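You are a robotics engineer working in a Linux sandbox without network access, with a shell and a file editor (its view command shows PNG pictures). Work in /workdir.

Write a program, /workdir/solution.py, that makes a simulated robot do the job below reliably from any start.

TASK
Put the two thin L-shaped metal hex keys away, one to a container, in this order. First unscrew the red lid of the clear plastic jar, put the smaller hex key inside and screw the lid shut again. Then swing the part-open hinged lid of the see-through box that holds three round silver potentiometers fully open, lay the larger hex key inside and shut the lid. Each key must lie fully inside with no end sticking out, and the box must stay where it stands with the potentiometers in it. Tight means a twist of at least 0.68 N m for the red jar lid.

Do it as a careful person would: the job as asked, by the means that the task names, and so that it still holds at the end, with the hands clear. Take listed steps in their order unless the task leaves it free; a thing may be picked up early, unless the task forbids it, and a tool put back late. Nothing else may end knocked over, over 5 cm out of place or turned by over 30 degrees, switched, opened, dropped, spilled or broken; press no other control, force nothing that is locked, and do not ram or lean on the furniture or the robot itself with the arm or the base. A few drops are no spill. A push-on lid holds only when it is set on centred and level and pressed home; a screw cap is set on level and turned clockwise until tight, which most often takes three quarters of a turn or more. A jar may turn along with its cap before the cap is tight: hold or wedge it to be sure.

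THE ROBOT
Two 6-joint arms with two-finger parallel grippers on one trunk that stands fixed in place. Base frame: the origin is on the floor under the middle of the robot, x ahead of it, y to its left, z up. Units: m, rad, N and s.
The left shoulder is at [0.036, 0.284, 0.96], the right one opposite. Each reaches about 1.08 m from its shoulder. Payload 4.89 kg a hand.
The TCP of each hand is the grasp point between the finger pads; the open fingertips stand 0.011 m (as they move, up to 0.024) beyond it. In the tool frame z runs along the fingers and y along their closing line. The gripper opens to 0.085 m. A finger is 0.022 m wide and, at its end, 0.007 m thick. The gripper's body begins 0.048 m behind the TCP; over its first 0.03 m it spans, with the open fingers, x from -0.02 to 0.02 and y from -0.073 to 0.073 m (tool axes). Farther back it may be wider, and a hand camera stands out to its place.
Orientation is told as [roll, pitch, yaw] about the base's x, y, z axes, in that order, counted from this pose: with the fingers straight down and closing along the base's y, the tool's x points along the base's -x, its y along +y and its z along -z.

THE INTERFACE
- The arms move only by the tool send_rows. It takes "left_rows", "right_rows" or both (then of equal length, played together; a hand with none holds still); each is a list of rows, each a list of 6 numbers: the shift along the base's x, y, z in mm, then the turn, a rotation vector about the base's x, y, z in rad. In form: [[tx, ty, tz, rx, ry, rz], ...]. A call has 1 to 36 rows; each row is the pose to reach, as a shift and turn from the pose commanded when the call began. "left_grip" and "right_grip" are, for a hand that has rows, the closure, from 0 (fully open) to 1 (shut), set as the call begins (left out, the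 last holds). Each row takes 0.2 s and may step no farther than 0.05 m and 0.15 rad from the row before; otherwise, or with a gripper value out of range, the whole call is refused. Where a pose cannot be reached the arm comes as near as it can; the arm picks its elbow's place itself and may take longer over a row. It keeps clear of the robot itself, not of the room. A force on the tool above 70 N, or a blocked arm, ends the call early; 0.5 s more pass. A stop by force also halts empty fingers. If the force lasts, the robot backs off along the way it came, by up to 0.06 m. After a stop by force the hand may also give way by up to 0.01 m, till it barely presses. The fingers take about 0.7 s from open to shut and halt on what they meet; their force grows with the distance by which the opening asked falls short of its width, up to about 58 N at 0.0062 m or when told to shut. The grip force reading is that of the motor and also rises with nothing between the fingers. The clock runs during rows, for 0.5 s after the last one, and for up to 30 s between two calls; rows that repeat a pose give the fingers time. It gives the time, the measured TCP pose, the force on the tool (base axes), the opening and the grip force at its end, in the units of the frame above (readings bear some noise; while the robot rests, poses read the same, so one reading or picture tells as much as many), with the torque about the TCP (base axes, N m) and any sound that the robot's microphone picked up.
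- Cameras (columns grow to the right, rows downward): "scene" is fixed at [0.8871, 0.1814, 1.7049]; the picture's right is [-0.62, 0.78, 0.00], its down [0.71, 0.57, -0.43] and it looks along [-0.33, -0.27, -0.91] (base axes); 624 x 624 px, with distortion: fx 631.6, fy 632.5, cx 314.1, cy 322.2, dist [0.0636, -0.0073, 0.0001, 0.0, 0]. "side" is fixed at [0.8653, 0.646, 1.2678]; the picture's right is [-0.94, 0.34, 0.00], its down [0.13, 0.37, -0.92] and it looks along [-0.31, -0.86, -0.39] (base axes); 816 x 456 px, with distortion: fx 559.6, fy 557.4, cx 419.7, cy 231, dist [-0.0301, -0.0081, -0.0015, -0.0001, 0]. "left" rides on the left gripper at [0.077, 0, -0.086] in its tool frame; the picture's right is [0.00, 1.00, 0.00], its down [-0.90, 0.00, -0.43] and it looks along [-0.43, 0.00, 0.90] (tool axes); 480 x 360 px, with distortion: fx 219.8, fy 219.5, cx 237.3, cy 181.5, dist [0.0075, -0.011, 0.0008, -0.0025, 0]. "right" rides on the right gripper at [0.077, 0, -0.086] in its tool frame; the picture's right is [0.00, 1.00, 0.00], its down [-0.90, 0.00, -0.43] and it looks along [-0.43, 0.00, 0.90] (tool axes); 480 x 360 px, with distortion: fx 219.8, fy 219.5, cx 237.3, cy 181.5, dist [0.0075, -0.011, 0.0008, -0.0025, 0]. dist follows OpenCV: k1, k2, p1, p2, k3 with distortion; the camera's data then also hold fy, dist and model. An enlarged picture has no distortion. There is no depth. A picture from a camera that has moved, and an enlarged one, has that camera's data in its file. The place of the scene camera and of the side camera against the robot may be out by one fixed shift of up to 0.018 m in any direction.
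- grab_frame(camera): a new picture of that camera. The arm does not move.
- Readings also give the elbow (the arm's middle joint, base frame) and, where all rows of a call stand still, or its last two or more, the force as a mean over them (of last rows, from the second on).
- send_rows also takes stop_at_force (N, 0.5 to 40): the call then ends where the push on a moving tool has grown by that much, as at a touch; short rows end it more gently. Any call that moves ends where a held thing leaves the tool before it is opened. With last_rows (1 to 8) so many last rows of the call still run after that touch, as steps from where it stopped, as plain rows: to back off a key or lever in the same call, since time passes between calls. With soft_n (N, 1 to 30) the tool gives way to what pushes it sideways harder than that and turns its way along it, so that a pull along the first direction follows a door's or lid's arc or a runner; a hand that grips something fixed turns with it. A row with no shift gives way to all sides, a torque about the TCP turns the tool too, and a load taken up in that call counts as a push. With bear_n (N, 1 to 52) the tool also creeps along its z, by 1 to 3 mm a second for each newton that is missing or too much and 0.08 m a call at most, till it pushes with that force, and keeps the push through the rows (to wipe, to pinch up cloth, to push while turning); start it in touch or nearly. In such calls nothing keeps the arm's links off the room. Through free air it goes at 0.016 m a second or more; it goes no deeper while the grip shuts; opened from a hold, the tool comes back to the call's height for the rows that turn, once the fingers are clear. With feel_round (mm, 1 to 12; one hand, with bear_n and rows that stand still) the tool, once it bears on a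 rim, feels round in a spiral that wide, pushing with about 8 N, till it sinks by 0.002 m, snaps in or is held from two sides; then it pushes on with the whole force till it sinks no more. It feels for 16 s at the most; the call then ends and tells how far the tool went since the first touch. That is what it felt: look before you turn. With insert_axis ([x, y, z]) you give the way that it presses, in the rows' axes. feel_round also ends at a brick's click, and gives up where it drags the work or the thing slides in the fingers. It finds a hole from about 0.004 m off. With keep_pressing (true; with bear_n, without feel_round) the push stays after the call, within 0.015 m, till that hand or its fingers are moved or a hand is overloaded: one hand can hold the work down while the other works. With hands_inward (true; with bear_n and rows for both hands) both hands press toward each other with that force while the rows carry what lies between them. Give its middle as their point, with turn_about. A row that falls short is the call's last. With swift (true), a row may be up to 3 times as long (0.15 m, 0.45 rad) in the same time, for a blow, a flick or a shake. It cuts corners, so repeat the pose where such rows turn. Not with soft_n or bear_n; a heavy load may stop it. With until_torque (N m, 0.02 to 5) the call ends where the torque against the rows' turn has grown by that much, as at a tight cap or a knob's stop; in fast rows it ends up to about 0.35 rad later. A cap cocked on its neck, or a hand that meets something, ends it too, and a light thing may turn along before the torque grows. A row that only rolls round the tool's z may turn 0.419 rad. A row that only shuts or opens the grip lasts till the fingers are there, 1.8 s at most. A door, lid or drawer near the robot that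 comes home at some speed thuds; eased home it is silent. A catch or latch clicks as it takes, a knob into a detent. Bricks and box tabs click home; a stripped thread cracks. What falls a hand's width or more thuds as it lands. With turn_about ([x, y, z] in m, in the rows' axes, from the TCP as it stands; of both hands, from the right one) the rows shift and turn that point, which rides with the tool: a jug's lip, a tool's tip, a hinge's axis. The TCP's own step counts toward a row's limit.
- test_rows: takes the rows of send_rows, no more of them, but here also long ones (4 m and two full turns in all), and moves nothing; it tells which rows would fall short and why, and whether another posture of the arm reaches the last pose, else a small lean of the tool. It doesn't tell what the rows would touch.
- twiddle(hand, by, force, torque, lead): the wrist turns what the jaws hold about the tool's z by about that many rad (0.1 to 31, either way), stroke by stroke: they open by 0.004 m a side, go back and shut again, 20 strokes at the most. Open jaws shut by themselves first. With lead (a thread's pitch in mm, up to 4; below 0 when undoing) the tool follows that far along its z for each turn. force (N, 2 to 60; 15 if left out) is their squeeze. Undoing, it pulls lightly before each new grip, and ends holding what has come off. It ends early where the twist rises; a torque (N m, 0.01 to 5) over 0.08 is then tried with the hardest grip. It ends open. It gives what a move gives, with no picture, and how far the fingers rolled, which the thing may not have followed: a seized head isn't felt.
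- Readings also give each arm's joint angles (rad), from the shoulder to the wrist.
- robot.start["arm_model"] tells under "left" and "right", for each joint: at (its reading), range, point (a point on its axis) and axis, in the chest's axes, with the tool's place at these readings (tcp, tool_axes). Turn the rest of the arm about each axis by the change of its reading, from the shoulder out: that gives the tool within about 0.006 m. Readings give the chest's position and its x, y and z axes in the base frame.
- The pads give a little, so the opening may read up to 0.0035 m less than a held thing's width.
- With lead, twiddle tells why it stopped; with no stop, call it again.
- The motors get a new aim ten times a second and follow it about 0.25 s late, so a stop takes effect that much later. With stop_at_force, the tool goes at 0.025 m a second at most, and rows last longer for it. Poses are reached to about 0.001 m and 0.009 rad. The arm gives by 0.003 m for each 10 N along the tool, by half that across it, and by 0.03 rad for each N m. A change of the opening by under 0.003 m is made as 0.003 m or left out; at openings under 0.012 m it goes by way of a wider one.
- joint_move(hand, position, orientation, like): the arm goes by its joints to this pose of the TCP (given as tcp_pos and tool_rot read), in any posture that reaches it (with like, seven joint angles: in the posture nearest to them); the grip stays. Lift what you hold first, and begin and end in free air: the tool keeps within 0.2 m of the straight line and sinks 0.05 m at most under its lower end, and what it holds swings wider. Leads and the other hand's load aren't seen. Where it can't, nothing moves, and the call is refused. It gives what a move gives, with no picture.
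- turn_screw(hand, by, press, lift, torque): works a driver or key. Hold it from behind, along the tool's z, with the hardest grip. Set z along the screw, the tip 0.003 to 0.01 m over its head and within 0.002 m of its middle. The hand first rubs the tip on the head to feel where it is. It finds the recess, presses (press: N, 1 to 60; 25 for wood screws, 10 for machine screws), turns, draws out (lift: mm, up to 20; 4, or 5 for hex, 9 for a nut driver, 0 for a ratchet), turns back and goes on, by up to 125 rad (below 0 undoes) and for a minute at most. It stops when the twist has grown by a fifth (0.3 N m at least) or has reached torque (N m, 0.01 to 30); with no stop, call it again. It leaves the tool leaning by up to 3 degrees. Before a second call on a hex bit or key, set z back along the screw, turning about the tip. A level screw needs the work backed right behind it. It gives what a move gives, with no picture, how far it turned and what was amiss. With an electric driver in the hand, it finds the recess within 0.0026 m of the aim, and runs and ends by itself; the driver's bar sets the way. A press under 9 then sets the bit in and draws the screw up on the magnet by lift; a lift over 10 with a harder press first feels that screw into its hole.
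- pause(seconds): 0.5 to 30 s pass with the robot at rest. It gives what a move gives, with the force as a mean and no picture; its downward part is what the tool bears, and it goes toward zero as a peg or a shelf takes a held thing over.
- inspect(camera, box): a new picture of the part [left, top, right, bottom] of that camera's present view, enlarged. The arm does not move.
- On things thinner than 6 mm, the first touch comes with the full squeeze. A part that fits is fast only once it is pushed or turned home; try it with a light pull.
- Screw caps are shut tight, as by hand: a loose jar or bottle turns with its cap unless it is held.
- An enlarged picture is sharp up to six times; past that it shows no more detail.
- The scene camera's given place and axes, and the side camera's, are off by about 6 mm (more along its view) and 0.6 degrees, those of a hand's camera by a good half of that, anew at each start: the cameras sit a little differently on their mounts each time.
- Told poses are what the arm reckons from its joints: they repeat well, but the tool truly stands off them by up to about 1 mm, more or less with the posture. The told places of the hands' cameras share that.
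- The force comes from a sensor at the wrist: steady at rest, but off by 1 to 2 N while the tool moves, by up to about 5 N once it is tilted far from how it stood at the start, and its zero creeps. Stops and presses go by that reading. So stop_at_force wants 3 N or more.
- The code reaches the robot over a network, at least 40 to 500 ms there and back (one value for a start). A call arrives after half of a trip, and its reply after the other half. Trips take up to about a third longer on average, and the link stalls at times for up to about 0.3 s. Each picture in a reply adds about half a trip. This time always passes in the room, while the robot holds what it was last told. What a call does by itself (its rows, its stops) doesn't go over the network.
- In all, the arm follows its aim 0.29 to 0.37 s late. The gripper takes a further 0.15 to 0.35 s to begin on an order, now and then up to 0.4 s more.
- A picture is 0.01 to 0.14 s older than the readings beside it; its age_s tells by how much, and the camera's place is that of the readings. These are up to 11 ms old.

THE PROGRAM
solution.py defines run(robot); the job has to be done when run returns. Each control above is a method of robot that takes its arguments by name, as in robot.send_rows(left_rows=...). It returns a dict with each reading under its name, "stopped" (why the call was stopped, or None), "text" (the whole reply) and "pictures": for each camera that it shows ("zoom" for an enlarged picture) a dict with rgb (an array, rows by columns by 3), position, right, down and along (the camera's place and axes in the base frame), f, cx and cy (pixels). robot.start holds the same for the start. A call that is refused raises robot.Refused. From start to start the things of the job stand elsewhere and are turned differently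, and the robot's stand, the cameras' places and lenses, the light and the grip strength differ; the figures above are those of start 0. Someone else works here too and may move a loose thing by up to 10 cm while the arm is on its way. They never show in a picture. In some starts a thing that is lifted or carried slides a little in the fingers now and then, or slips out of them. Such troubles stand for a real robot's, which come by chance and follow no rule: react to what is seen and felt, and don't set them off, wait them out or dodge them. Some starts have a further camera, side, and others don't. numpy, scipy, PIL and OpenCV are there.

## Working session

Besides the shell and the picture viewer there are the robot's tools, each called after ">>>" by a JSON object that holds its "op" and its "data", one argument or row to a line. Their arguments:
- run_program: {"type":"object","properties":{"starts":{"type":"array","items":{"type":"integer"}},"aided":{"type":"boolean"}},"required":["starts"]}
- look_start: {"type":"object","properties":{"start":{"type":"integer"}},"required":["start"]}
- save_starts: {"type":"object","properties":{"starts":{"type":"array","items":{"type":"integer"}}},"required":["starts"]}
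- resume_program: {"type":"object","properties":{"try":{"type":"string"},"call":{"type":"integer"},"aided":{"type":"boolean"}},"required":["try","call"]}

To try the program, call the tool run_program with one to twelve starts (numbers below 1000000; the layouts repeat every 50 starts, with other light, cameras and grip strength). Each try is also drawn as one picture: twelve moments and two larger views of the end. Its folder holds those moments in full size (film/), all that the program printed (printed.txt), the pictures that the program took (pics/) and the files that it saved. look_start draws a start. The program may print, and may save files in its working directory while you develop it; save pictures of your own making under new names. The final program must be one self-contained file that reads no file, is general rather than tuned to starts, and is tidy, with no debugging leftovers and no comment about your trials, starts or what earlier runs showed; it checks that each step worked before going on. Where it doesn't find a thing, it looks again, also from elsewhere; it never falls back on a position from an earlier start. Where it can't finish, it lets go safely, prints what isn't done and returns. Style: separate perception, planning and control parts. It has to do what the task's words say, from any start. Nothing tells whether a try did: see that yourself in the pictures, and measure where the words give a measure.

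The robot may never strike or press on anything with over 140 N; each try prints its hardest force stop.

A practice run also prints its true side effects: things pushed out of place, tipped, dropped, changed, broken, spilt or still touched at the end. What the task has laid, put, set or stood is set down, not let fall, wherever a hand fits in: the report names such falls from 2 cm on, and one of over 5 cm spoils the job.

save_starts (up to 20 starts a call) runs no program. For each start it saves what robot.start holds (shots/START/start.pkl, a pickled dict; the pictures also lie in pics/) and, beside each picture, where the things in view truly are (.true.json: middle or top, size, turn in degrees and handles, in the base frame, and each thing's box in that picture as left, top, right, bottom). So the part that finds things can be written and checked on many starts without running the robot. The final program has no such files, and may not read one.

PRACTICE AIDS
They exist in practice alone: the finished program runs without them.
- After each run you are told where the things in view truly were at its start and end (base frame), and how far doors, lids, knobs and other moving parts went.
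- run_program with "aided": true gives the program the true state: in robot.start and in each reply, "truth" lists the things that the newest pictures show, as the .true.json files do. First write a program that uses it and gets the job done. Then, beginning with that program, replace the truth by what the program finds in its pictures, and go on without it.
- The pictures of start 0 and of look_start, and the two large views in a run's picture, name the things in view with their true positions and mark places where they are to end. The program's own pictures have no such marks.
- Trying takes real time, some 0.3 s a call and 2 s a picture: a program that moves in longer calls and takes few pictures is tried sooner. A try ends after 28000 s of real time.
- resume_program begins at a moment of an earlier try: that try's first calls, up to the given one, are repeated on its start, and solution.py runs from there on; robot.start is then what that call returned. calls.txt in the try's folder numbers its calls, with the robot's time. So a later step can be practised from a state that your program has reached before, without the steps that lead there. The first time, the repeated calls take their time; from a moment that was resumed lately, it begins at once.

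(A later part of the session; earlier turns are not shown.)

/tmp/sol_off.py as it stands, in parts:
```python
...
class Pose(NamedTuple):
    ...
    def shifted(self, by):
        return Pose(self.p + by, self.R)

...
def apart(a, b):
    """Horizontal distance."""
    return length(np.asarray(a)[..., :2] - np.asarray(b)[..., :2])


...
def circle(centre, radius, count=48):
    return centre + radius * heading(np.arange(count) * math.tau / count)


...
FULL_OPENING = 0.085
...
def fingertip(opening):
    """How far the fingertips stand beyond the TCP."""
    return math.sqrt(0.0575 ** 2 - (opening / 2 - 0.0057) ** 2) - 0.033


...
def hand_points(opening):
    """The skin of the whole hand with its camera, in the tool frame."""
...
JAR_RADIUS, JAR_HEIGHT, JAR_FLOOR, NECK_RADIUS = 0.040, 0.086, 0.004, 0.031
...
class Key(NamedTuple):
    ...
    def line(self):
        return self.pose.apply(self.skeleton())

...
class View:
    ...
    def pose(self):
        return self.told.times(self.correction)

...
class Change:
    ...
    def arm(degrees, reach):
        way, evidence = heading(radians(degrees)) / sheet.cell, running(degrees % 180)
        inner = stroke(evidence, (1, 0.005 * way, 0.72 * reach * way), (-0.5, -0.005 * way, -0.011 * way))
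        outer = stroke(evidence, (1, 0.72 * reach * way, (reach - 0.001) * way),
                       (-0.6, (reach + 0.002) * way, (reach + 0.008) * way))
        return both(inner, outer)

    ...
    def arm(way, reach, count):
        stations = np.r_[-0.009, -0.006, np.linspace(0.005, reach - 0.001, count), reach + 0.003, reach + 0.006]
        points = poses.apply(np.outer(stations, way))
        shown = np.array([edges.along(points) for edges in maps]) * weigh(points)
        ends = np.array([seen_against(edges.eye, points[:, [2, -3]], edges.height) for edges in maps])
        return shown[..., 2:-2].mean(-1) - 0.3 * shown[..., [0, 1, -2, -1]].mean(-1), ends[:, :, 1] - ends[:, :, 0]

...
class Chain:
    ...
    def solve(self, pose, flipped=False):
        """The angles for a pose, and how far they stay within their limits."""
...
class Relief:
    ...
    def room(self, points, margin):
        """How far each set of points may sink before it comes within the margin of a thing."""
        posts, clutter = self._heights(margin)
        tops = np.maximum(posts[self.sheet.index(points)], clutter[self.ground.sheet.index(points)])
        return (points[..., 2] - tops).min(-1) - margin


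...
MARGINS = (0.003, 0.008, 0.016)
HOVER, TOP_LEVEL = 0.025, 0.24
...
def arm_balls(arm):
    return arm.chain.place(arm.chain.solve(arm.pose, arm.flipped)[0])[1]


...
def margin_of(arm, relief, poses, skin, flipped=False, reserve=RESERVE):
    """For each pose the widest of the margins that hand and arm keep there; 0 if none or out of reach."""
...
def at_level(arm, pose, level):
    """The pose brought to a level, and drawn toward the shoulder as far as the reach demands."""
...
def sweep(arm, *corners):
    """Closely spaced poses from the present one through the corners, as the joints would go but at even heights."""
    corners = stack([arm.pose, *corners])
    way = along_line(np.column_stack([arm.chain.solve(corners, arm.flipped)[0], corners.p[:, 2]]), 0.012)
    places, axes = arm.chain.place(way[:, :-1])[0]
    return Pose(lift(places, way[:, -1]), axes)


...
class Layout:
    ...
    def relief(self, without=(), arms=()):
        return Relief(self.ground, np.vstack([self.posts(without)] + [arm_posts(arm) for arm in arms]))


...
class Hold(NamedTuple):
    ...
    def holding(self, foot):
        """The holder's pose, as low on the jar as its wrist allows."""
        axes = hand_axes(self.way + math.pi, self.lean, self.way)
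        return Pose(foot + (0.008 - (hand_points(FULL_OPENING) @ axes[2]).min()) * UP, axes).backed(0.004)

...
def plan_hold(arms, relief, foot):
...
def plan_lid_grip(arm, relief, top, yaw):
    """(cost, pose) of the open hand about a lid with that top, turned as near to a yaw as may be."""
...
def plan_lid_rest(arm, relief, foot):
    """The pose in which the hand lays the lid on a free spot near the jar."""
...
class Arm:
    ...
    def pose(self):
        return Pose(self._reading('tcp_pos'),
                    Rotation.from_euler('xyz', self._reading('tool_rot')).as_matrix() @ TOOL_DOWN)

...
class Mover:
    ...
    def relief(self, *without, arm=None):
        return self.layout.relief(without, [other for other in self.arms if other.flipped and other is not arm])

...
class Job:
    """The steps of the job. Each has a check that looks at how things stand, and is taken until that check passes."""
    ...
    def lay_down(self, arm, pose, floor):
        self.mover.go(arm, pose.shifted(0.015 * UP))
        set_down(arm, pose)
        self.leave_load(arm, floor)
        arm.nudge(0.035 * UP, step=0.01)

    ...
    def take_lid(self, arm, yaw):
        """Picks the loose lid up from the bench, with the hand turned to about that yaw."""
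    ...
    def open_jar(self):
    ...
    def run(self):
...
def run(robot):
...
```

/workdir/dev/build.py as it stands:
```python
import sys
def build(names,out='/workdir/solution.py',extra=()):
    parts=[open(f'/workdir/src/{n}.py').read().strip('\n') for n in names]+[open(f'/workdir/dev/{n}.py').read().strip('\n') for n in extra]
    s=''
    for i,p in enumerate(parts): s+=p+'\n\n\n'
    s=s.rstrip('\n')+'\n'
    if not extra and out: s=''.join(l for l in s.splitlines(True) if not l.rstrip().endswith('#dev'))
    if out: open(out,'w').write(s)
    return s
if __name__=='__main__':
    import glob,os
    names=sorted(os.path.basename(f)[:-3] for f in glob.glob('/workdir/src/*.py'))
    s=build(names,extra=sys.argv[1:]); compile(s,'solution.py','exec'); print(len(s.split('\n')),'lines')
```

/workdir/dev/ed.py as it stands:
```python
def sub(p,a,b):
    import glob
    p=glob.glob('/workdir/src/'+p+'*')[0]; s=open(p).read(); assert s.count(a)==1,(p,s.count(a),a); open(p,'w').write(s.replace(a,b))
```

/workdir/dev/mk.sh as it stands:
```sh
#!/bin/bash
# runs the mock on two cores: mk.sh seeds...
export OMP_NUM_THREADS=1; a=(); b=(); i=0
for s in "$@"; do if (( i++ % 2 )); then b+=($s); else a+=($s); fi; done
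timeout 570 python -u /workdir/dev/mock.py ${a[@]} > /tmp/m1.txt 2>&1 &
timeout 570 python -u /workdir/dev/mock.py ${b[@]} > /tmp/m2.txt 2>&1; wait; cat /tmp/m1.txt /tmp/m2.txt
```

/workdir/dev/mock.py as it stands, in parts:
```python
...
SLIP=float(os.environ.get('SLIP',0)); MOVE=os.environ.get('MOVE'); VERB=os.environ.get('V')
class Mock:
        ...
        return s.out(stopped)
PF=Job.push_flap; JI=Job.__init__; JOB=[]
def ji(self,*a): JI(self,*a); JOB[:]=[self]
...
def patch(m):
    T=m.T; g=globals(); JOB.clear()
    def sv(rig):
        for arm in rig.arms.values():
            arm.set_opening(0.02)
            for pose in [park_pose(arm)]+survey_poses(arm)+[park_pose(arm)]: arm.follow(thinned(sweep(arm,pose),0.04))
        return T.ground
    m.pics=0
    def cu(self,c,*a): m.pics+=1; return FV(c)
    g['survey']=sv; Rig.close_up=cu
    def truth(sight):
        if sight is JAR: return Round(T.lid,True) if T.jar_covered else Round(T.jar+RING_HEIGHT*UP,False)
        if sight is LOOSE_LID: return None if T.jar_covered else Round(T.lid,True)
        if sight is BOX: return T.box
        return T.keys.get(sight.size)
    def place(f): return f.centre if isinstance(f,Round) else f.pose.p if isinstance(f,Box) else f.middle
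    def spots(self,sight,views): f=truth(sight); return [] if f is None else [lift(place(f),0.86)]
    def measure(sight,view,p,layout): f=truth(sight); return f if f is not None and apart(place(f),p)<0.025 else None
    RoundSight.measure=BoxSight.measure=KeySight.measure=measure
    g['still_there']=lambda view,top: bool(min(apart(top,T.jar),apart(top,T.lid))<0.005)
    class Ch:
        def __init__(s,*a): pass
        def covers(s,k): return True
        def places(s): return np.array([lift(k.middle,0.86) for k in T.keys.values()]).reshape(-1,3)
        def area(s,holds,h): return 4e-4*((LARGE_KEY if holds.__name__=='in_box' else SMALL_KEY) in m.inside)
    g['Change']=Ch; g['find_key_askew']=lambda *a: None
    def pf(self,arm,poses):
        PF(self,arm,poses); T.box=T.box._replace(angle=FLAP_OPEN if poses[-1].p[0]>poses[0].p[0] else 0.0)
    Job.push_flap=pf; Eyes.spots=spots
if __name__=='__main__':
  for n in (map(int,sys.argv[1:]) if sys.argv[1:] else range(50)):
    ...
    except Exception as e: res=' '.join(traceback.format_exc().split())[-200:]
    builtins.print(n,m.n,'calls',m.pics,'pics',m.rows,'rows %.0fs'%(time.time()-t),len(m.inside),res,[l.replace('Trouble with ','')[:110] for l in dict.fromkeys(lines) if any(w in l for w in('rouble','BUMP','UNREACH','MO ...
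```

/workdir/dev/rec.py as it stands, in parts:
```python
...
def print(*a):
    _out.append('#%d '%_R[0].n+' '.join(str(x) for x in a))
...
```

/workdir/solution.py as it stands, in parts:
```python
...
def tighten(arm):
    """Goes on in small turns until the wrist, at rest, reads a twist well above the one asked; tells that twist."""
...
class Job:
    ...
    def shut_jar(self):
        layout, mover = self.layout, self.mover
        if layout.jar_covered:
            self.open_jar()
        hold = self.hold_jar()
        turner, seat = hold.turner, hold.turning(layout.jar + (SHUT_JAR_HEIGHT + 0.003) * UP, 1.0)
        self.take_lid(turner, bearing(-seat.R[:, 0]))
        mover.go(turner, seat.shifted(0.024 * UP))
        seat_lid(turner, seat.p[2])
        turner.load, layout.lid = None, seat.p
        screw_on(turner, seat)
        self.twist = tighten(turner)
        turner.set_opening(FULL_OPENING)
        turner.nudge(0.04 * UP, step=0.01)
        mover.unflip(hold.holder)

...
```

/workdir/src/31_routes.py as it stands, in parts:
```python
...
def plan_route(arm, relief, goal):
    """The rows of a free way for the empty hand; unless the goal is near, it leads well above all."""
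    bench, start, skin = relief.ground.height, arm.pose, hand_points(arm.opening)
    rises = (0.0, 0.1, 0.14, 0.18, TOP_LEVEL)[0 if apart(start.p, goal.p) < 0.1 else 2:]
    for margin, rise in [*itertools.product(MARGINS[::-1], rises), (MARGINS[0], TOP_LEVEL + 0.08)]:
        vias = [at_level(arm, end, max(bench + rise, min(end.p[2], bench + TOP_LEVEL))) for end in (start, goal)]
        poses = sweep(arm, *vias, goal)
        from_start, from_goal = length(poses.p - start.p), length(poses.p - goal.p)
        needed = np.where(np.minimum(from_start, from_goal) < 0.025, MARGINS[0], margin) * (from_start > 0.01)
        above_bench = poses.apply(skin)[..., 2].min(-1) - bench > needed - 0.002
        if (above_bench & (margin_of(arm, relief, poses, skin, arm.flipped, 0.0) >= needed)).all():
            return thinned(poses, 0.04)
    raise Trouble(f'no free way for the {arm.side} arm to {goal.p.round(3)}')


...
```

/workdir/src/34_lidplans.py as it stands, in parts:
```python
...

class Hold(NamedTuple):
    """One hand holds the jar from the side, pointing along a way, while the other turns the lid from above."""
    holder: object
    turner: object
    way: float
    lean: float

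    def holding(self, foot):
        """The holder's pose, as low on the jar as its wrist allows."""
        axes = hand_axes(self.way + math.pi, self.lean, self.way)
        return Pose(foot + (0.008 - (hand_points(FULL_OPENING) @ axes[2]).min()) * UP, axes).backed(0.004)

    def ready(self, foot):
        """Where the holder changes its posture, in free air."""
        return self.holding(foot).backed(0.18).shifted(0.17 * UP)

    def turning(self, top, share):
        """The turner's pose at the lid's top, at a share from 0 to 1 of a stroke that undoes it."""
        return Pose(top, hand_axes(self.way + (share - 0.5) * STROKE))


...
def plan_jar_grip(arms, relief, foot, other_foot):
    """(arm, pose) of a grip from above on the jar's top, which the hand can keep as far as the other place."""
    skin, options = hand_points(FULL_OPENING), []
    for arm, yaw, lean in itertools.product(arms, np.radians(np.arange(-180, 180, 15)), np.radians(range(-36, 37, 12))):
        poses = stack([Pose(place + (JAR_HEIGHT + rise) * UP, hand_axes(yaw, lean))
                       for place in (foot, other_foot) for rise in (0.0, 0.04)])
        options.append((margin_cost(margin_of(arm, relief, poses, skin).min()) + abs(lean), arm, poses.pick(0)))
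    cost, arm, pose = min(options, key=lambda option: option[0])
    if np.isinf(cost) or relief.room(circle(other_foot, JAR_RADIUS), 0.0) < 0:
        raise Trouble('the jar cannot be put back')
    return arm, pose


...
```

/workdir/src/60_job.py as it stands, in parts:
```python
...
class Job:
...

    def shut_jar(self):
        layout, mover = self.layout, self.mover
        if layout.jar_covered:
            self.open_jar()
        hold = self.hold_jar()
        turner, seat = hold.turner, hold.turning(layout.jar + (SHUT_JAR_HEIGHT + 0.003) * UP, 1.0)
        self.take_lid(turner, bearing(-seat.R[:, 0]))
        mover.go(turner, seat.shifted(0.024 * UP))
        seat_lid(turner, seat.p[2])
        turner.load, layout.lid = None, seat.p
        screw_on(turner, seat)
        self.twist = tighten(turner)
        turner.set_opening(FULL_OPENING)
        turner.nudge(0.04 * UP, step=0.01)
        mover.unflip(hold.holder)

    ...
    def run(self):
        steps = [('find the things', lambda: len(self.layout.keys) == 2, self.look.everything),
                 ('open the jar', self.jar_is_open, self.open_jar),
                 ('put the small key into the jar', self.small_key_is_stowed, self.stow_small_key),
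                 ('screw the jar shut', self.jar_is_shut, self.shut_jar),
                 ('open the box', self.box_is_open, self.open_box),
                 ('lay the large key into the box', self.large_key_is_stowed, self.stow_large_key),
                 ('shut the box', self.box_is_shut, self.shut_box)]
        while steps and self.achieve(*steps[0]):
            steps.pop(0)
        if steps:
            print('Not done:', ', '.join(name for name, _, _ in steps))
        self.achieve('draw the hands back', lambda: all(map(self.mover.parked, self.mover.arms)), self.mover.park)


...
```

```bash
cd /workdir && cat > /tmp/c5.py <<'EOF'
import sys,os
sys.argv=['x']; os.environ.update(SLIP='0.3',MOVE='1')
src=open('/workdir/dev/mock.py').read().split("if __name__")[0]; exec(src)
PR=plan_route
def plan_route(arm,relief,goal):
    try: return PR(arm,relief,goal)
    except Trouble:
        bench,start,skin=0.86,arm.pose,hand_points(arm.opening)
        other=[a for a in JOB[0].mover.arms if a is not arm][0]; builtins.print(other.pose.p,arm_balls(other).round(2).tolist(),arm_balls(arm).round(2).tolist())
        for rise in (0.14,0.24,0.32):
            vias = [at_level(arm, end, max(bench + rise, min(end.p[2], bench + TOP_LEVEL))) for end in (start, goal)]
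            poses = sweep(arm, *vias, goal); m=margin_of(arm, relief, poses, skin, arm.flipped, 0.0); m2=margin_of(arm, JOB[0].layout.relief(), poses, skin, arm.flipped, 0.0)
            m3=margin_of(arm, relief, poses, skin[:0], arm.flipped, 0.0)
            builtins.print(rise,len(m),np.flatnonzero(m==0)[[0,-1]],(m2==0).sum(),(m3==0).sum(),poses.p[m==0][[0,-1]].round(3).tolist())
        sys.exit()
m=Mock(39); patch(m); print=lambda *a:None; run(m)
EOF
python /tmp/c5.py
```

```text
[ 0.8162 -0.1088  0.899 ] [[0.38, 0.19, 1.12], [0.46, 0.13, 1.1], [0.53, 0.07, 1.09], [0.61, 0.02, 1.07], [0.69, -0.04, 1.06], [0.65, -0.1, 1.06], [0.61, -0.15, 1.06], [0.62, -0.16, 1.08], [0.6, -0.14, 1.01], [0.55, -0.13, 0.97], [0.6, -0.13, 0.96], [0.65, -0.12, 0.94]] [[0.37, -0.35, 1.24], [0.47, -0.33, 1.24], [0.56, -0.31, 1.24], [0.66, -0.28, 1.23], [0.75, -0.26, 1.23], [0.74, -0.2, 1.23], [0.72, -0.13, 1.23], [0.69, -0.14, 1.23], [0.77, -0.12, 1.23], [0.82, -0.11, 1.26], [0.82, -0.11, 1.21], [0.82, -0.11, 1.16]]
0.14 214 [ 0 16] 0 0 [[0.82, -0.108, 0.99], [0.811, -0.146, 1.007]]
0.24 285 [ 0 20] 0 0 [[0.82, -0.108, 0.99], [0.826, -0.107, 1.036]]
0.32 231 [  0 186] 142 142 [[0.82, -0.108, 0.99], [0.534, -0.423, 1.18]]
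```

```bash
cd /workdir && cat > /tmp/e5.py <<'EOF'
exec(open('/workdir/dev/ed.py').read())
sub('31','''        needed = np.where(np.minimum(from_start, from_goal) < 0.025, MARGINS[0], margin) * (from_start > 0.01)
''','''        leaving = (apart(poses.p, start.p) < 0.01) & (poses.p[:, 2] > start.p[2] - 0.01)
        needed = np.where(np.minimum(from_start, from_goal) < 0.025, MARGINS[0], margin) * ~leaving
''')
EOF
python /tmp/e5.py; python dev/build.py; SLIP=0.3 MOVE=1 dev/mk.sh 39 $(seq 50 96) | cut -c1-330 | grep -v " 2  \['MOVED [0-9]* \[[^]]*\]'\] $" | sed 's/put the small key into the jar/small/g; s/ calls.*s \([012]\) / \1/' | grep -a "ot done\|^[0-9]* [0-9]* [01]\|rror\|free\|^39"; wc -l /tmp/m1.txt /tmp/m2.txt
```

```text
2542 lines
53 424 2 ['MOVED 83 [ 0.787 -0.115  0.86 ]', '"small": the jar has been moved.', 'Trouble in freeing the hands: the small hex key was not set down.', '"small": the small hex key does not come to lie within reach.', 'MOVED back'] 
59 313 2 ['MOVED 82 [ 0.878 -0.168  0.86 ]', '"small": the jar has been moved.', 'Trouble in freeing the hands: the small hex key was not set down.', 'MOVED back'] 
67 1086 1 ['MOVED 82 [ 0.78 -0.11  0.86]', '"lay the large key into the box": the large hex key does not come to lie within reach.', 'MOVED back'] ['Not done: lay the large key into the box']
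62 511 1 ['MOVED 64 [ 0.779 -0.234  0.86 ]', '"small": the small hex key does not come to lie within reach.', 'MOVED back', '"screw the jar shut": the hand finds no room at the jar lid.'] ['Not done: screw the jar shut, open the b']
66 1141 1 ['MOVED 97 [ 0.744 -0.218  0.86 ]', '"lay the large key into the box": the large hex key does not come to lie within reach.', 'MOVED back'] ['Not done: lay the large key into the box']
  11 /tmp/m1.txt
  16 /tmp/m2.txt
  27 total
```

```bash
cd /workdir && export OMP_NUM_THREADS=1; (V=1 SLIP=0.3 MOVE=1 timeout 100 python -u dev/mock.py 67 > /tmp/k67.txt 2>&1; V=1 SLIP=0.3 MOVE=1 timeout 100 python -u dev/mock.py 62 > /tmp/k62.txt 2>&1) & V=1 SLIP=0.3 MOVE=1 timeout 150 python -u dev/mock.py 66 > /tmp/k66.txt 2>&1; wait; for k in 67 62 66; do echo == $k; grep -a "^[A-Za-z]" /tmp/k$k.txt | grep -av "hover look\|holder\|flap\|changed" | cut -c1-130 | uniq -c | head -24; done
```

```text
== 67
      1 first find 0.0 [0.822 0.237 0.862]
      1 first find 0.0 [ 0.921 -0.138  0.861]
      1 Done: find the things.
      1 Done: open the jar.
      1 Trouble with "put the small key into the jar": the right hand did not get to [ 0.788 -0.328  0.919]: left the tool.
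      1 MOVED 82 [ 0.78 -0.11  0.86]
      1 find 0.0 [ 0.892 -0.224  0.861] True
      1 Trouble with "put the small key into the jar": the right hand did not get to [ 0.776 -0.122  1.001]: left the tool.
      1 find 0.0 [ 0.809 -0.208  0.861] True
      1 Done: put the small key into the jar.
      1 bound in stroke 2
      1 Done: screw the jar shut.
      1 Done: open the box.
      1 Trouble with "lay the large key into the box": the left hand did not get to [0.809 0.028 0.929]: left the tool.
      1 find 0.0 [0.775 0.073 0.862] True
      1 clearing False False False False
      2 find 0.0 [0.775 0.073 0.862] True
      1 clearing False False False False
      2 find 0.0 [0.775 0.073 0.862] True
      1 clearing False False False False
      2 find 0.0 [0.775 0.073 0.862] True
      1 clearing False False False False
      2 find 0.0 [0.775 0.073 0.862] True
      1 clearing False False False False
== 62
      1 first find 0.0 [0.8   0.235 0.862]
      1 first find 0.0 [ 0.741 -0.301  0.861]
      1 Done: find the things.
      1 MOVED 64 [ 0.779 -0.234  0.86 ]
      1 Done: open the jar.
      1 Trouble with "put the small key into the jar": the right hand did not get to [ 0.772 -0.244  1.001]: left the tool.
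      1 find 0.0 [ 0.726 -0.263  0.861] True
      1 clearing True False False False
      1 clearing False False False False
      2 find 0.0 [ 0.726 -0.263  0.861] True
      1 clearing False False False False
      2 find 0.0 [ 0.726 -0.263  0.861] True
      1 clearing False False False False
      2 find 0.0 [ 0.726 -0.263  0.861] True
      1 clearing False False False False
      1 Trouble with "put the small key into the jar": the small hex key does not come to lie within reach.
      2 find 0.0 [ 0.726 -0.263  0.861] True
      1 clearing False False False False
      2 find 0.0 [ 0.726 -0.263  0.861] True
      1 clearing False False False False
      2 find 0.0 [ 0.726 -0.263  0.861] True
      1 clearing False False False False
      2 find 0.0 [ 0.726 -0.263  0.861] True
      1 clearing False False False False
== 66
      1 first find 0.0 [0.688 0.213 0.862]
      1 first find 0.0 [ 0.863 -0.096  0.861]
      1 Done: find the things.
      1 Done: open the jar.
      1 Trouble with "put the small key into the jar": the right hand did not get to [ 0.798 -0.317  0.917]: left the tool.
      1 find 0.0 [ 0.801 -0.315  0.88 ] True
      1 MOVED 97 [ 0.744 -0.218  0.86 ]
      1 Trouble with "put the small key into the jar": the right hand did not get to [ 0.79  -0.341  0.917]: left the tool.
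      1 find 0.0 [ 0.779 -0.319  0.88 ] True
      1 Done: put the small key into the jar.
      1 bound in stroke 2
      1 Done: screw the jar shut.
      1 Done: open the box.
      1 Trouble with "lay the large key into the box": the left hand did not get to [0.809 0.028 0.929]: left the tool.
      1 find 0.0 [0.784 0.088 0.862] True
      1 clearing False False False False
      2 find 0.0 [0.784 0.088 0.862] True
      1 clearing False False False False
      2 find 0.0 [0.784 0.088 0.862] True
      1 clearing False False False False
      2 find 0.0 [0.784 0.088 0.862] True
      1 clearing False False False False
      2 find 0.0 [0.784 0.088 0.862] True
      1 clearing False False False False
```

```bash
cd /workdir && python - <<'EOF'
s=open('/workdir/dev/mock.py').read()
if 'def sh(' not in s:
    s=s.replace("    Job.push_flap=pf;","""    def sh(arm,pose,floor,shift):
        SH(arm,pose,floor,shift)
        for size,k in T.keys.items():
            if apart(k.line(),pose.p+pose.R[:,2]*fingertip(0)).min()<0.04: T.keys[size]=k._replace(pose=k.pose.shifted(shift*0.6))
    g['shove']=sh
    Job.push_flap=pf;""").replace("PF=Job.push_flap;","SH=shove; PF=Job.push_flap;")
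    open('/workdir/dev/mock.py','w').write(s)
EOF
grep -a -A400 "MOVED back" /tmp/k62.txt | grep -a "take_lid\|lay_\|rouble\|put_jar\|Done\|hold_jar" | cut -c1-150 | head -40;  SLIP=0.3 MOVE=1 dev/mk.sh 62 66 67 53 | cut -c1-330
```

```text
239 right 1 [ 779. -234.  946.] 68  ['run', 'run', 'achieve', 'put_jar_back', 'grip_across', 'set_opening']
240 right 6 [ 779. -234.  971.] 68  ['run', 'run', 'achieve', 'put_jar_back', 'lift_off', 'nudge']
241 right 10 [ 770. -170.  961.] 68  ['achieve', 'put_jar_back', 'lay_down', 'go', '_travel', 'follow']
242 right 3 [ 770. -170.  953.] 68  ['achieve', 'put_jar_back', 'lay_down', 'set_down', 'move', 'follow']
243 right 9 [ 770. -170.  946.] 68 touch ['achieve', 'put_jar_back', 'lay_down', 'set_down', 'touch_down', 'nudge']
244 right 1 [ 770. -170.  946.] 85  ['run', 'achieve', 'put_jar_back', 'lay_down', 'set_down', 'set_opening']
245 right 5 [ 770. -170.  981.] 85  ['run', 'run', 'achieve', 'put_jar_back', 'lay_down', 'nudge']
267 right 22 [ 691. -177.  917.] 3  ['achieve', 'stow_small_key', 'lay_down', 'go', '_travel', 'follow']
268 right 3 [ 691. -177.  909.] 3  ['achieve', 'stow_small_key', 'lay_down', 'set_down', 'move', 'follow']
269 right 9 [ 691. -177.  902.] 3 touch ['achieve', 'stow_small_key', 'lay_down', 'set_down', 'touch_down', 'nudge']
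270 right 1 [ 691. -177.  902.] 20  ['run', 'achieve', 'stow_small_key', 'lay_down', 'set_down', 'set_opening']
271 right 5 [ 691. -177.  937.] 20  ['run', 'run', 'achieve', 'stow_small_key', 'lay_down', 'nudge']
Done: put the small key into the jar.
285 right 22 [ 450. -450. 1200.] 85  ['hold_jar', 'flip', '_change_posture', 'park', '_travel', 'follow']
287 left 1 [ 655.  -34. 1116.] 85  ['run', 'run', 'achieve', 'shut_jar', 'hold_jar', 'set_opening']
288 left 11 [ 724. -115.  917.] 85  ['achieve', 'shut_jar', 'hold_jar', 'go', '_travel', 'follow']
289 left 2 [ 724. -115.  917.] 85  ['run', 'achieve', 'shut_jar', 'hold_jar', 'move', 'follow']
290 left 16 [ 768. -167.  899.] 85  ['run', 'achieve', 'shut_jar', 'hold_jar', 'move', 'follow']
291 left 1 [ 768. -167.  899.] 80  ['run', 'achieve', 'shut_jar', 'hold_jar', 'grip_across', 'set_opening']
Trouble with "screw the jar shut": the hand finds no room at the jar lid.
300 right 22 [ 450. -450. 1200.] 85  ['hold_jar', 'flip', '_change_posture', 'park', '_travel', 'follow']
302 left 1 [ 655.  -34. 1116.] 85  ['run', 'run', 'achieve', 'shut_jar', 'hold_jar', 'set_opening']
303 left 11 [ 724. -115.  917.] 85  ['achieve', 'shut_jar', 'hold_jar', 'go', '_travel', 'follow']
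304 left 2 [ 724. -115.  917.] 85  ['run', 'achieve', 'shut_jar', 'hold_jar', 'move', 'follow']
305 left 16 [ 768. -167.  899.] 85  ['run', 'achieve', 'shut_jar', 'hold_jar', 'move', 'follow']
306 left 1 [ 768. -167.  899.] 80  ['run', 'achieve', 'shut_jar', 'hold_jar', 'grip_across', 'set_opening']
Trouble with "screw the jar shut": the hand finds no room at the jar lid.
315 right 22 [ 450. -450. 1200.] 85  ['hold_jar', 'flip', '_change_posture', 'park', '_travel', 'follow']
317 left 1 [ 655.  -34. 1116.] 85  ['run', 'run', 'achieve', 'shut_jar', 'hold_jar', 'set_opening']
318 left 11 [ 724. -115.  917.] 85  ['achieve', 'shut_jar', 'hold_jar', 'go', '_travel', 'follow']
319 left 2 [ 724. -115.  917.] 85  ['run', 'achieve', 'shut_jar', 'hold_jar', 'move', 'follow']
320 left 16 [ 768. -167.  899.] 85  ['run', 'achieve', 'shut_jar', 'hold_jar', 'move', 'follow']
321 left 1 [ 768. -167.  899.] 80  ['run', 'achieve', 'shut_jar', 'hold_jar', 'grip_across', 'set_opening']
Trouble with "screw the jar shut": the hand finds no room at the jar lid.
330 right 22 [ 450. -450. 1200.] 85  ['hold_jar', 'flip', '_change_posture', 'park', '_travel', 'follow']
332 left 1 [ 655.  -34. 1116.] 85  ['run', 'run', 'achieve', 'shut_jar', 'hold_jar', 'set_opening']
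333 left 11 [ 724. -115.  917.] 85  ['achieve', 'shut_jar', 'hold_jar', 'go', '_travel', 'follow']
334 left 2 [ 724. -115.  917.] 85  ['run', 'achieve', 'shut_jar', 'hold_jar', 'move', 'follow']
335 left 16 [ 768. -167.  899.] 85  ['run', 'achieve', 'shut_jar', 'hold_jar', 'move', 'follow']
336 left 1 [ 768. -167.  899.] 80  ['run', 'achieve', 'shut_jar', 'hold_jar', 'grip_across', 'set_opening']
62 346 calls 122 pics 3346 rows 28s 1  ['MOVED 64 [ 0.779 -0.234  0.86 ]', '"put the small key into the jar": the small hex key was not set down.', '"screw the jar shut": the hands find no room at the jar.', 'MOVED back', '"screw the jar shut": the hand finds no room at the jar lid.'] ['Not done: screw the jar shut, open the b']
67 247 calls 106 pics 2336 rows 21s 2  ['MOVED 82 [ 0.78 -0.11  0.86]'] 
66 234 calls 95 pics 2111 rows 19s 2  ['MOVED 97 [ 0.744 -0.218  0.86 ]'] 
53 280 calls 110 pics 2642 rows 23s 2  ['MOVED 83 [ 0.787 -0.115  0.86 ]', '"put the small key into the jar": the jar has been moved.', 'Trouble in freeing the hands: the small hex key was not set down.', 'MOVED back'] 
```

```bash
cd /workdir && cat > /tmp/e6.py <<'EOF'
exec(open('/workdir/dev/ed.py').read())
sub('34','''class Hold(NamedTuple):''','''class Stance(NamedTuple):
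    """How an arm is going to stand."""
    chain: Chain
    pose: Pose
    flipped: bool
    opening: float


class Hold(NamedTuple):''')
sub('34','''    def ready(self, foot):''','''    def stance(self, foot):
        return Stance(self.holder.chain, self.holding(foot), True, FULL_OPENING)

    def ready(self, foot):''')
sub('60','''    def shut_jar(self):
        layout, mover = self.layout, self.mover
        if layout.jar_covered:
            self.open_jar()
''','''    def keep_lid_at_hand(self):
        """Lays the lid elsewhere if the hand that holds the jar would bar the way to it."""
        layout = self.layout
        hold = plan_hold(self.mover.arms, self.mover.relief('jar', 'lid'), layout.jar)
        relief = layout.relief(['lid'], [hold.stance(layout.jar)])
        if layout.lid is not None and np.isinf(plan_lid_grip(hold.turner, relief, layout.lid, 0.0)[0]):
            print('lid barred')  #dev
            self.take_lid(hold.turner, 0.0)
            self.lay_down(hold.turner, plan_lid_rest(hold.turner, relief, layout.jar), layout.ground.height)

    def shut_jar(self):
        layout, mover = self.layout, self.mover
        if layout.jar_covered:
            self.open_jar()
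        self.keep_lid_at_hand()
''')
s=open('/workdir/dev/mock.py').read().replace("('rouble','BUMP','UNREACH','MOVED')","('rouble','BUMP','UNREACH','MOVED','barred')"); open('/workdir/dev/mock.py','w').write(s)
EOF
python /tmp/e6.py; python dev/build.py; SLIP=0.3 MOVE=1 dev/mk.sh 62 39 | cut -c1-400; dev/mk.sh $(seq 0 49) | grep -av " 2   $" | cut -c1-200; cat /tmp/m1.txt /tmp/m2.txt | wc -l
```

```text
2563 lines
62 275 calls 101 pics 2499 rows 21s 2  ['MOVED 64 [ 0.779 -0.234  0.86 ]', '"put the small key into the jar": the small hex key was not set down.', 'lid barred'] 
39 208 calls 70 pics 1953 rows 12s 2  ['MOVED 98 [ 0.82  -0.108  0.86 ]'] 
10 174 calls 49 pics 1620 rows 9s 2  ['UNREACH 90 [ 0.911 -0.246  0.942]', 'UNREACH 90 [ 0.911 -0.241  0.953]', 'UNREACH 90 [ 0.911 -0.236  0.964]', 'UNREACH 90 [ 0.911 -0.23   0.975]', 'UNREACH 90 [ 
28 171 calls 49 pics 1577 rows 9s 2  ['UNREACH 87 [ 0.911 -0.246  0.942]', 'UNREACH 87 [ 0.911 -0.241  0.953]', 'UNREACH 87 [ 0.911 -0.236  0.964]', 'UNREACH 87 [ 0.911 -0.23   0.975]', 'UNREACH 87 [ 
13 174 calls 49 pics 1622 rows 9s 2  ['UNREACH 89 [ 0.911 -0.246  0.942]', 'UNREACH 89 [ 0.911 -0.241  0.953]', 'UNREACH 89 [ 0.911 -0.236  0.964]', 'UNREACH 89 [ 0.911 -0.23   0.975]', 'UNREACH 89 [ 
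50
```

```bash
cd /workdir; export OMP_NUM_THREADS=1; (SLIP=0.3 MOVE=1 timeout 1500 python -u dev/mock.py $(seq 100 2 220) > /tmp/f1.txt 2>&1 & SLIP=0.3 MOVE=1 timeout 1500 python -u dev/mock.py $(seq 101 2 221) > /tmp/f2.txt 2>&1; wait); cat /tmp/f1.txt /tmp/f2.txt | wc -l
```

```text
Still running in the background as job /tmp/bash_jobs.1000/baa29e77a79e (pid 12802).
```

```bash
cd /workdir && cat /tmp/f1.txt /tmp/f2.txt | wc -l; cat /tmp/f1.txt /tmp/f2.txt | grep -a "ot done\|rror\|s [01] " | sed 's/put the small key into the jar/small/g; s/lay the large key into the box/large/g' | cut -c1-420
```

```text
122
128 200 calls 75 pics 1750 rows 22s 0  ['MOVED 76 [ 0.93  -0.133  0.86 ]', '"small": the jar has been moved.', '"small": the right hand does not get into the jar.', 'MOVED back', 'UNREACH 199 [ 0.912 -0.254  0.941]', 'UNREACH 199 [ 0.914 -0.256  0.951]'] ['Not done: small']
181 251 calls 185 pics 2227 rows 31s 0  ['MOVED 75 [ 0.772 -0.122  0.86 ]', '"small": the jar has been moved.', 'MOVED back', '"small": no hand gets at the small hex key.'] ['Not done: small']
215 122 calls 54 pics 1303 rows 17s 0  ['MOVED 90 [ 0.778 -0.068  0.86 ]', 'UNREACH 120 [ 0.873 -0.034  0.92 ]', 'UNREACH 120 [ 0.873 -0.034  0.928]', 'UNREACH 120 [ 0.873 -0.034  0.936]', 'UNREACH 120 [ 0.873 -0.034  0.944]', 'UNREACH 120 [ 0.873 -0.034  0.952]'] ['Not done: small']
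```

```bash
cd /workdir && export OMP_NUM_THREADS=1; for k in 128 181 215; do V=1 SLIP=0.3 MOVE=1 timeout 100 python -u dev/mock.py $k > /tmp/k$k.txt 2>&1; echo == $k; grep -a "^[A-Za-z]" /tmp/k$k.txt | grep -av "hover look\|holder\|flap\|changed\|first find" | sed 's/put the small key into the jar/small/' | cut -c1-130 | uniq -c | head -16; done; grep -a -B14 -m1 UNREACH /tmp/k215.txt | cut -c1-150;  grep -a -B8 -m1 UNREACH /tmp/k128.txt | cut -c1-150
```

```text
== 128
      1 Done: find the things.
      1 Done: open the jar.
      1 MOVED 76 [ 0.93  -0.133  0.86 ]
      1 jar seems moved
      1 Trouble with "small": the jar has been moved.
      2 Trouble with "small": the right hand does not get into the jar.
      1 MOVED back
      1 Trouble with "small": the right hand did not get to [ 0.846 -0.345  0.917]: left the tool.
      1 find 0.0 [ 0.852 -0.373  0.861] True
      1 Trouble with "small": the right hand did not get to [ 0.863 -0.18   1.001]: left the tool.
      1 UNREACH 199 [ 0.912 -0.254  0.941]
      1 UNREACH 199 [ 0.914 -0.256  0.951]
      1 UNREACH 199 [ 0.915 -0.258  0.961]
      2 UNREACH 199 [ 0.916 -0.26   0.97 ]
     10 Trouble with "small": no free way for the right arm to [ 0.939 -0.226  0.997].
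      1 Not done: small, screw the jar shut, open the box, lay the large key into the box, shut the box
== 181
      1 Done: find the things.
      1 Done: open the jar.
      1 MOVED 75 [ 0.772 -0.122  0.86 ]
      1 jar seems moved
      1 Trouble with "small": the jar has been moved.
      1 Trouble with "small": the right hand did not get to [ 0.768 -0.133  1.001]: left the tool.
      1 find 0.0 [ 0.788 -0.194  0.861] True
      1 Trouble with "small": the right hand did not get to [ 0.792 -0.344  0.917]: left the tool.
      1 find 0.0 [ 0.803 -0.191  0.861] True
      1 MOVED back
      1 clearing False False False False
      1 Trouble with "small": no hand gets at the small hex key.
      1 clearing False False False False
      1 Trouble with "small": no hand gets at the small hex key.
      1 clearing False False False False
      1 Trouble with "small": no hand gets at the small hex key.
== 215
      1 Done: find the things.
      1 Done: open the jar.
      1 Trouble with "small": the left hand did not get to [ 0.716 -0.021  0.899]: left the tool.
      1 find 0.0 [0.773 0.182 0.861] True
      1 MOVED 90 [ 0.778 -0.068  0.86 ]
      1 Trouble with "small": the left hand did not get to [0.712 0.126 0.899]: left the tool.
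      1 find 0.0 [0.73  0.152 0.861] True
      1 Trouble with "small": the right hand did not get to [ 0.786 -0.297  0.917]: left the tool.
      1 UNREACH 120 [ 0.873 -0.034  0.92 ]
      1 UNREACH 120 [ 0.873 -0.034  0.928]
      1 UNREACH 120 [ 0.873 -0.034  0.936]
      1 UNREACH 120 [ 0.873 -0.034  0.944]
      2 UNREACH 120 [ 0.873 -0.034  0.952]
      1 Trouble with "small": no free way for the right arm to [ 0.912 -0.056  0.994].
      1 UNREACH 121 [ 0.873 -0.034  0.96 ]
      1 UNREACH 121 [ 0.873 -0.034  0.968]
108 right 1 [ 450. -450. 1200.] 20  ['stow_small_key', 'fetch_key', 'pick_up', 'pinch', 'last_look', 'set_opening']
109 right 24 [ 721.  102. 1004.] 20  ['pick_up', 'pinch', 'last_look', 'go', '_travel', 'follow']
110 right 5 [726. 146. 934.] 20  ['pick_up', 'pinch', 'last_look', 'go', '_travel', 'follow']
hover look 0.0 3.48
111 right 5 [726. 146. 909.] 20  ['pick_up', 'pinch', 'hover', 'go', '_travel', 'follow']
112 right 5 [726. 146. 891.] 20  ['pick_up', 'pinch', 'set_tips_down', 'come_down', 'move', 'follow']
113 right 8 [726. 146. 884.] 20 touch ['fetch_key', 'pick_up', 'pinch', 'set_tips_down', 'touch_down', 'nudge']
114 right 2 [726. 146. 885.] 20  ['stow_small_key', 'fetch_key', 'pick_up', 'pinch', 'set_tips_down', 'nudge']
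115 right 1 [726. 146. 885.] 3  ['stow_small_key', 'fetch_key', 'pick_up', 'pinch', 'grip_key', 'set_opening']
116 right 6 [726. 146. 910.] 3  ['stow_small_key', 'fetch_key', 'pick_up', 'pinch', 'lift_off', 'nudge']
117 right 24 [832.  -7. 917.] 3  ['achieve', 'stow_small_key', 'lay_down', 'go', '_travel', 'follow']
118 right 24 [873. -34. 912.] 0 left the tool ['achieve', 'stow_small_key', 'lay_down', 'go', '_travel', 'follow']
Trouble with "put the small key into the jar": the right hand did not get to [ 0.786 -0.297  0.917]: left the tool.
119 right 3 [873. -34. 912.] 0  ['run', 'run', 'achieve', 'recover', 'free_hand', 'rest']
UNREACH 120 [ 0.873 -0.034  0.92 ]
192 right 1 [ 856. -348.  937.] 16  ['<module>', 'run', 'run', 'achieve', 'stow_small_key', 'set_opening']
193 right 12 [ 865. -383.  914.] 16  ['run', 'achieve', 'stow_small_key', 'go', '_travel', 'follow']
194 right 8 [ 861. -367.  895.] 16  ['run', 'achieve', 'stow_small_key', 'take_by_the_end', 'move', 'follow']
195 right 1 [ 861. -367.  895.] 3  ['run', 'achieve', 'stow_small_key', 'take_by_the_end', 'grip_key', 'set_opening']
196 right 6 [ 861. -367.  920.] 3  ['run', 'achieve', 'stow_small_key', 'take_by_the_end', 'lift_off', 'nudge']
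197 right 24 [ 911. -252.  932.] 0 left the tool ['run', 'achieve', 'stow_small_key', 'go', '_travel', 'follow']
Trouble with "put the small key into the jar": the right hand did not get to [ 0.863 -0.18   1.001]: left the tool.
198 right 3 [ 911. -252.  932.] 0  ['run', 'run', 'achieve', 'recover', 'free_hand', 'rest']
UNREACH 199 [ 0.912 -0.254  0.941]
```

```bash
cd /workdir && cat > /tmp/e7.py <<'EOF'
exec(open('/workdir/dev/ed.py').read())
sub('31','''    rises = (0.0, 0.1, 0.14, 0.18, TOP_LEVEL)[0 if''','''    reserve = min(0.0, arm.chain.solve(start, arm.flipped)[1] - 0.01)
    rises = (0.0, 0.1, 0.14, 0.18, TOP_LEVEL)[0 if''')
sub('31','margin_of(arm, relief, poses, skin, arm.flipped, 0.0) >= needed','margin_of(arm, relief, poses, skin, arm.flipped, reserve) >= needed')
sub('34','''    if np.isinf(cost) or relief.room(circle(other_foot, JAR_RADIUS), 0.0) < 0:
''','''    footprint = np.vstack([circle(other_foot, share * JAR_RADIUS) for share in (0.3, 0.65, 1)])
    if np.isinf(cost) or relief.room(footprint, MARGINS[1]) < 0:
''')
EOF
python /tmp/e7.py; python dev/build.py; SLIP=0.3 MOVE=1 dev/mk.sh 128 181 215 | sed 's/put the small key into the jar/small/g' | cut -c1-300;  export OMP_NUM_THREADS=1; (SLIP=0.35 MOVE=1 timeout 1100 python -u dev/mock.py $(seq 300 2 460) > /tmp/f1.txt 2>&1 & SLIP=0.45 timeout 1100 python -u dev/mock.py $(seq 301 2 461) > /tmp/f2.txt 2>&1; wait); cat /tmp/f1.txt /tmp/f2.txt | wc -l
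```

```text
2565 lines
128 307 calls 110 pics 2681 rows 19s 2  ['MOVED 76 [ 0.93  -0.133  0.86 ]', '"small": the jar has been moved.', '"small": the right hand does not get into the jar.', 'MOVED back', 'UNREACH 199 [ 0.912 -0.254  0.941]', 'UNREACH 199 [ 0.914 -0.256  0.951]'] 
215 280 calls 119 pics 2766 rows 18s 2  ['MOVED 90 [ 0.778 -0.068  0.86 ]', 'UNREACH 120 [ 0.873 -0.034  0.92 ]', 'UNREACH 120 [ 0.873 -0.034  0.928]', 'UNREACH 120 [ 0.873 -0.034  0.936]', 'UNREACH 120 [ 0.873 -0.034  0.944]', 'UNREACH 120 [ 0.873 -0.034  0.952]'] 
181 234 calls 89 pics 2073 rows 15s 2  ['MOVED 75 [ 0.772 -0.122  0.86 ]', '"small": the jar has been moved.', '"small": the jar cannot be put back.'] 
Still running in the background as job /tmp/bash_jobs.1000/179bfd1683f9 (pid 12978).
```

```bash
cd /workdir; cat /tmp/f1.txt /tmp/f2.txt | wc -l; cat /tmp/f1.txt /tmp/f2.txt | grep -a "ot done\|rror\|s [01] " | sed 's/put the small key into the jar/small/g; s/lay the large key into the box/large/g' | cut -c1-360
```

```text
155
```

```bash
cd /workdir && cat > /tmp/e8.py <<'EOF'
exec(open('/workdir/dev/ed.py').read())
sub('60','''        self.twist = tighten(turner)
''','''        self.twist = tighten(turner)
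        print(f'The jar lid is tightened with {self.twist:.2f} N m.')
''')
EOF
python /tmp/e8.py; python dev/build.py; awk 'length>120{print FNR": "length}' solution.py; grep -n "print(" solution.py | cut -c1-140; rm -rf /tmp/src_033; cp -r src /tmp/src_033; cp solution.py /tmp/solution_033.py
```

```text
2566 lines
2330:        print(f'The jar lid is tightened with {self.twist:.2f} N m.')
2522:                print(f'Trouble in freeing the hands: {trouble}.')
2529:                    print(f'Done: {name}.')
2536:                print(f'Trouble with "{name}": {trouble}.')
2554:            print('Not done:', ', '.join(name for name, _, _ in steps))
2563:        print(f'Nothing is done: {trouble}.')
```

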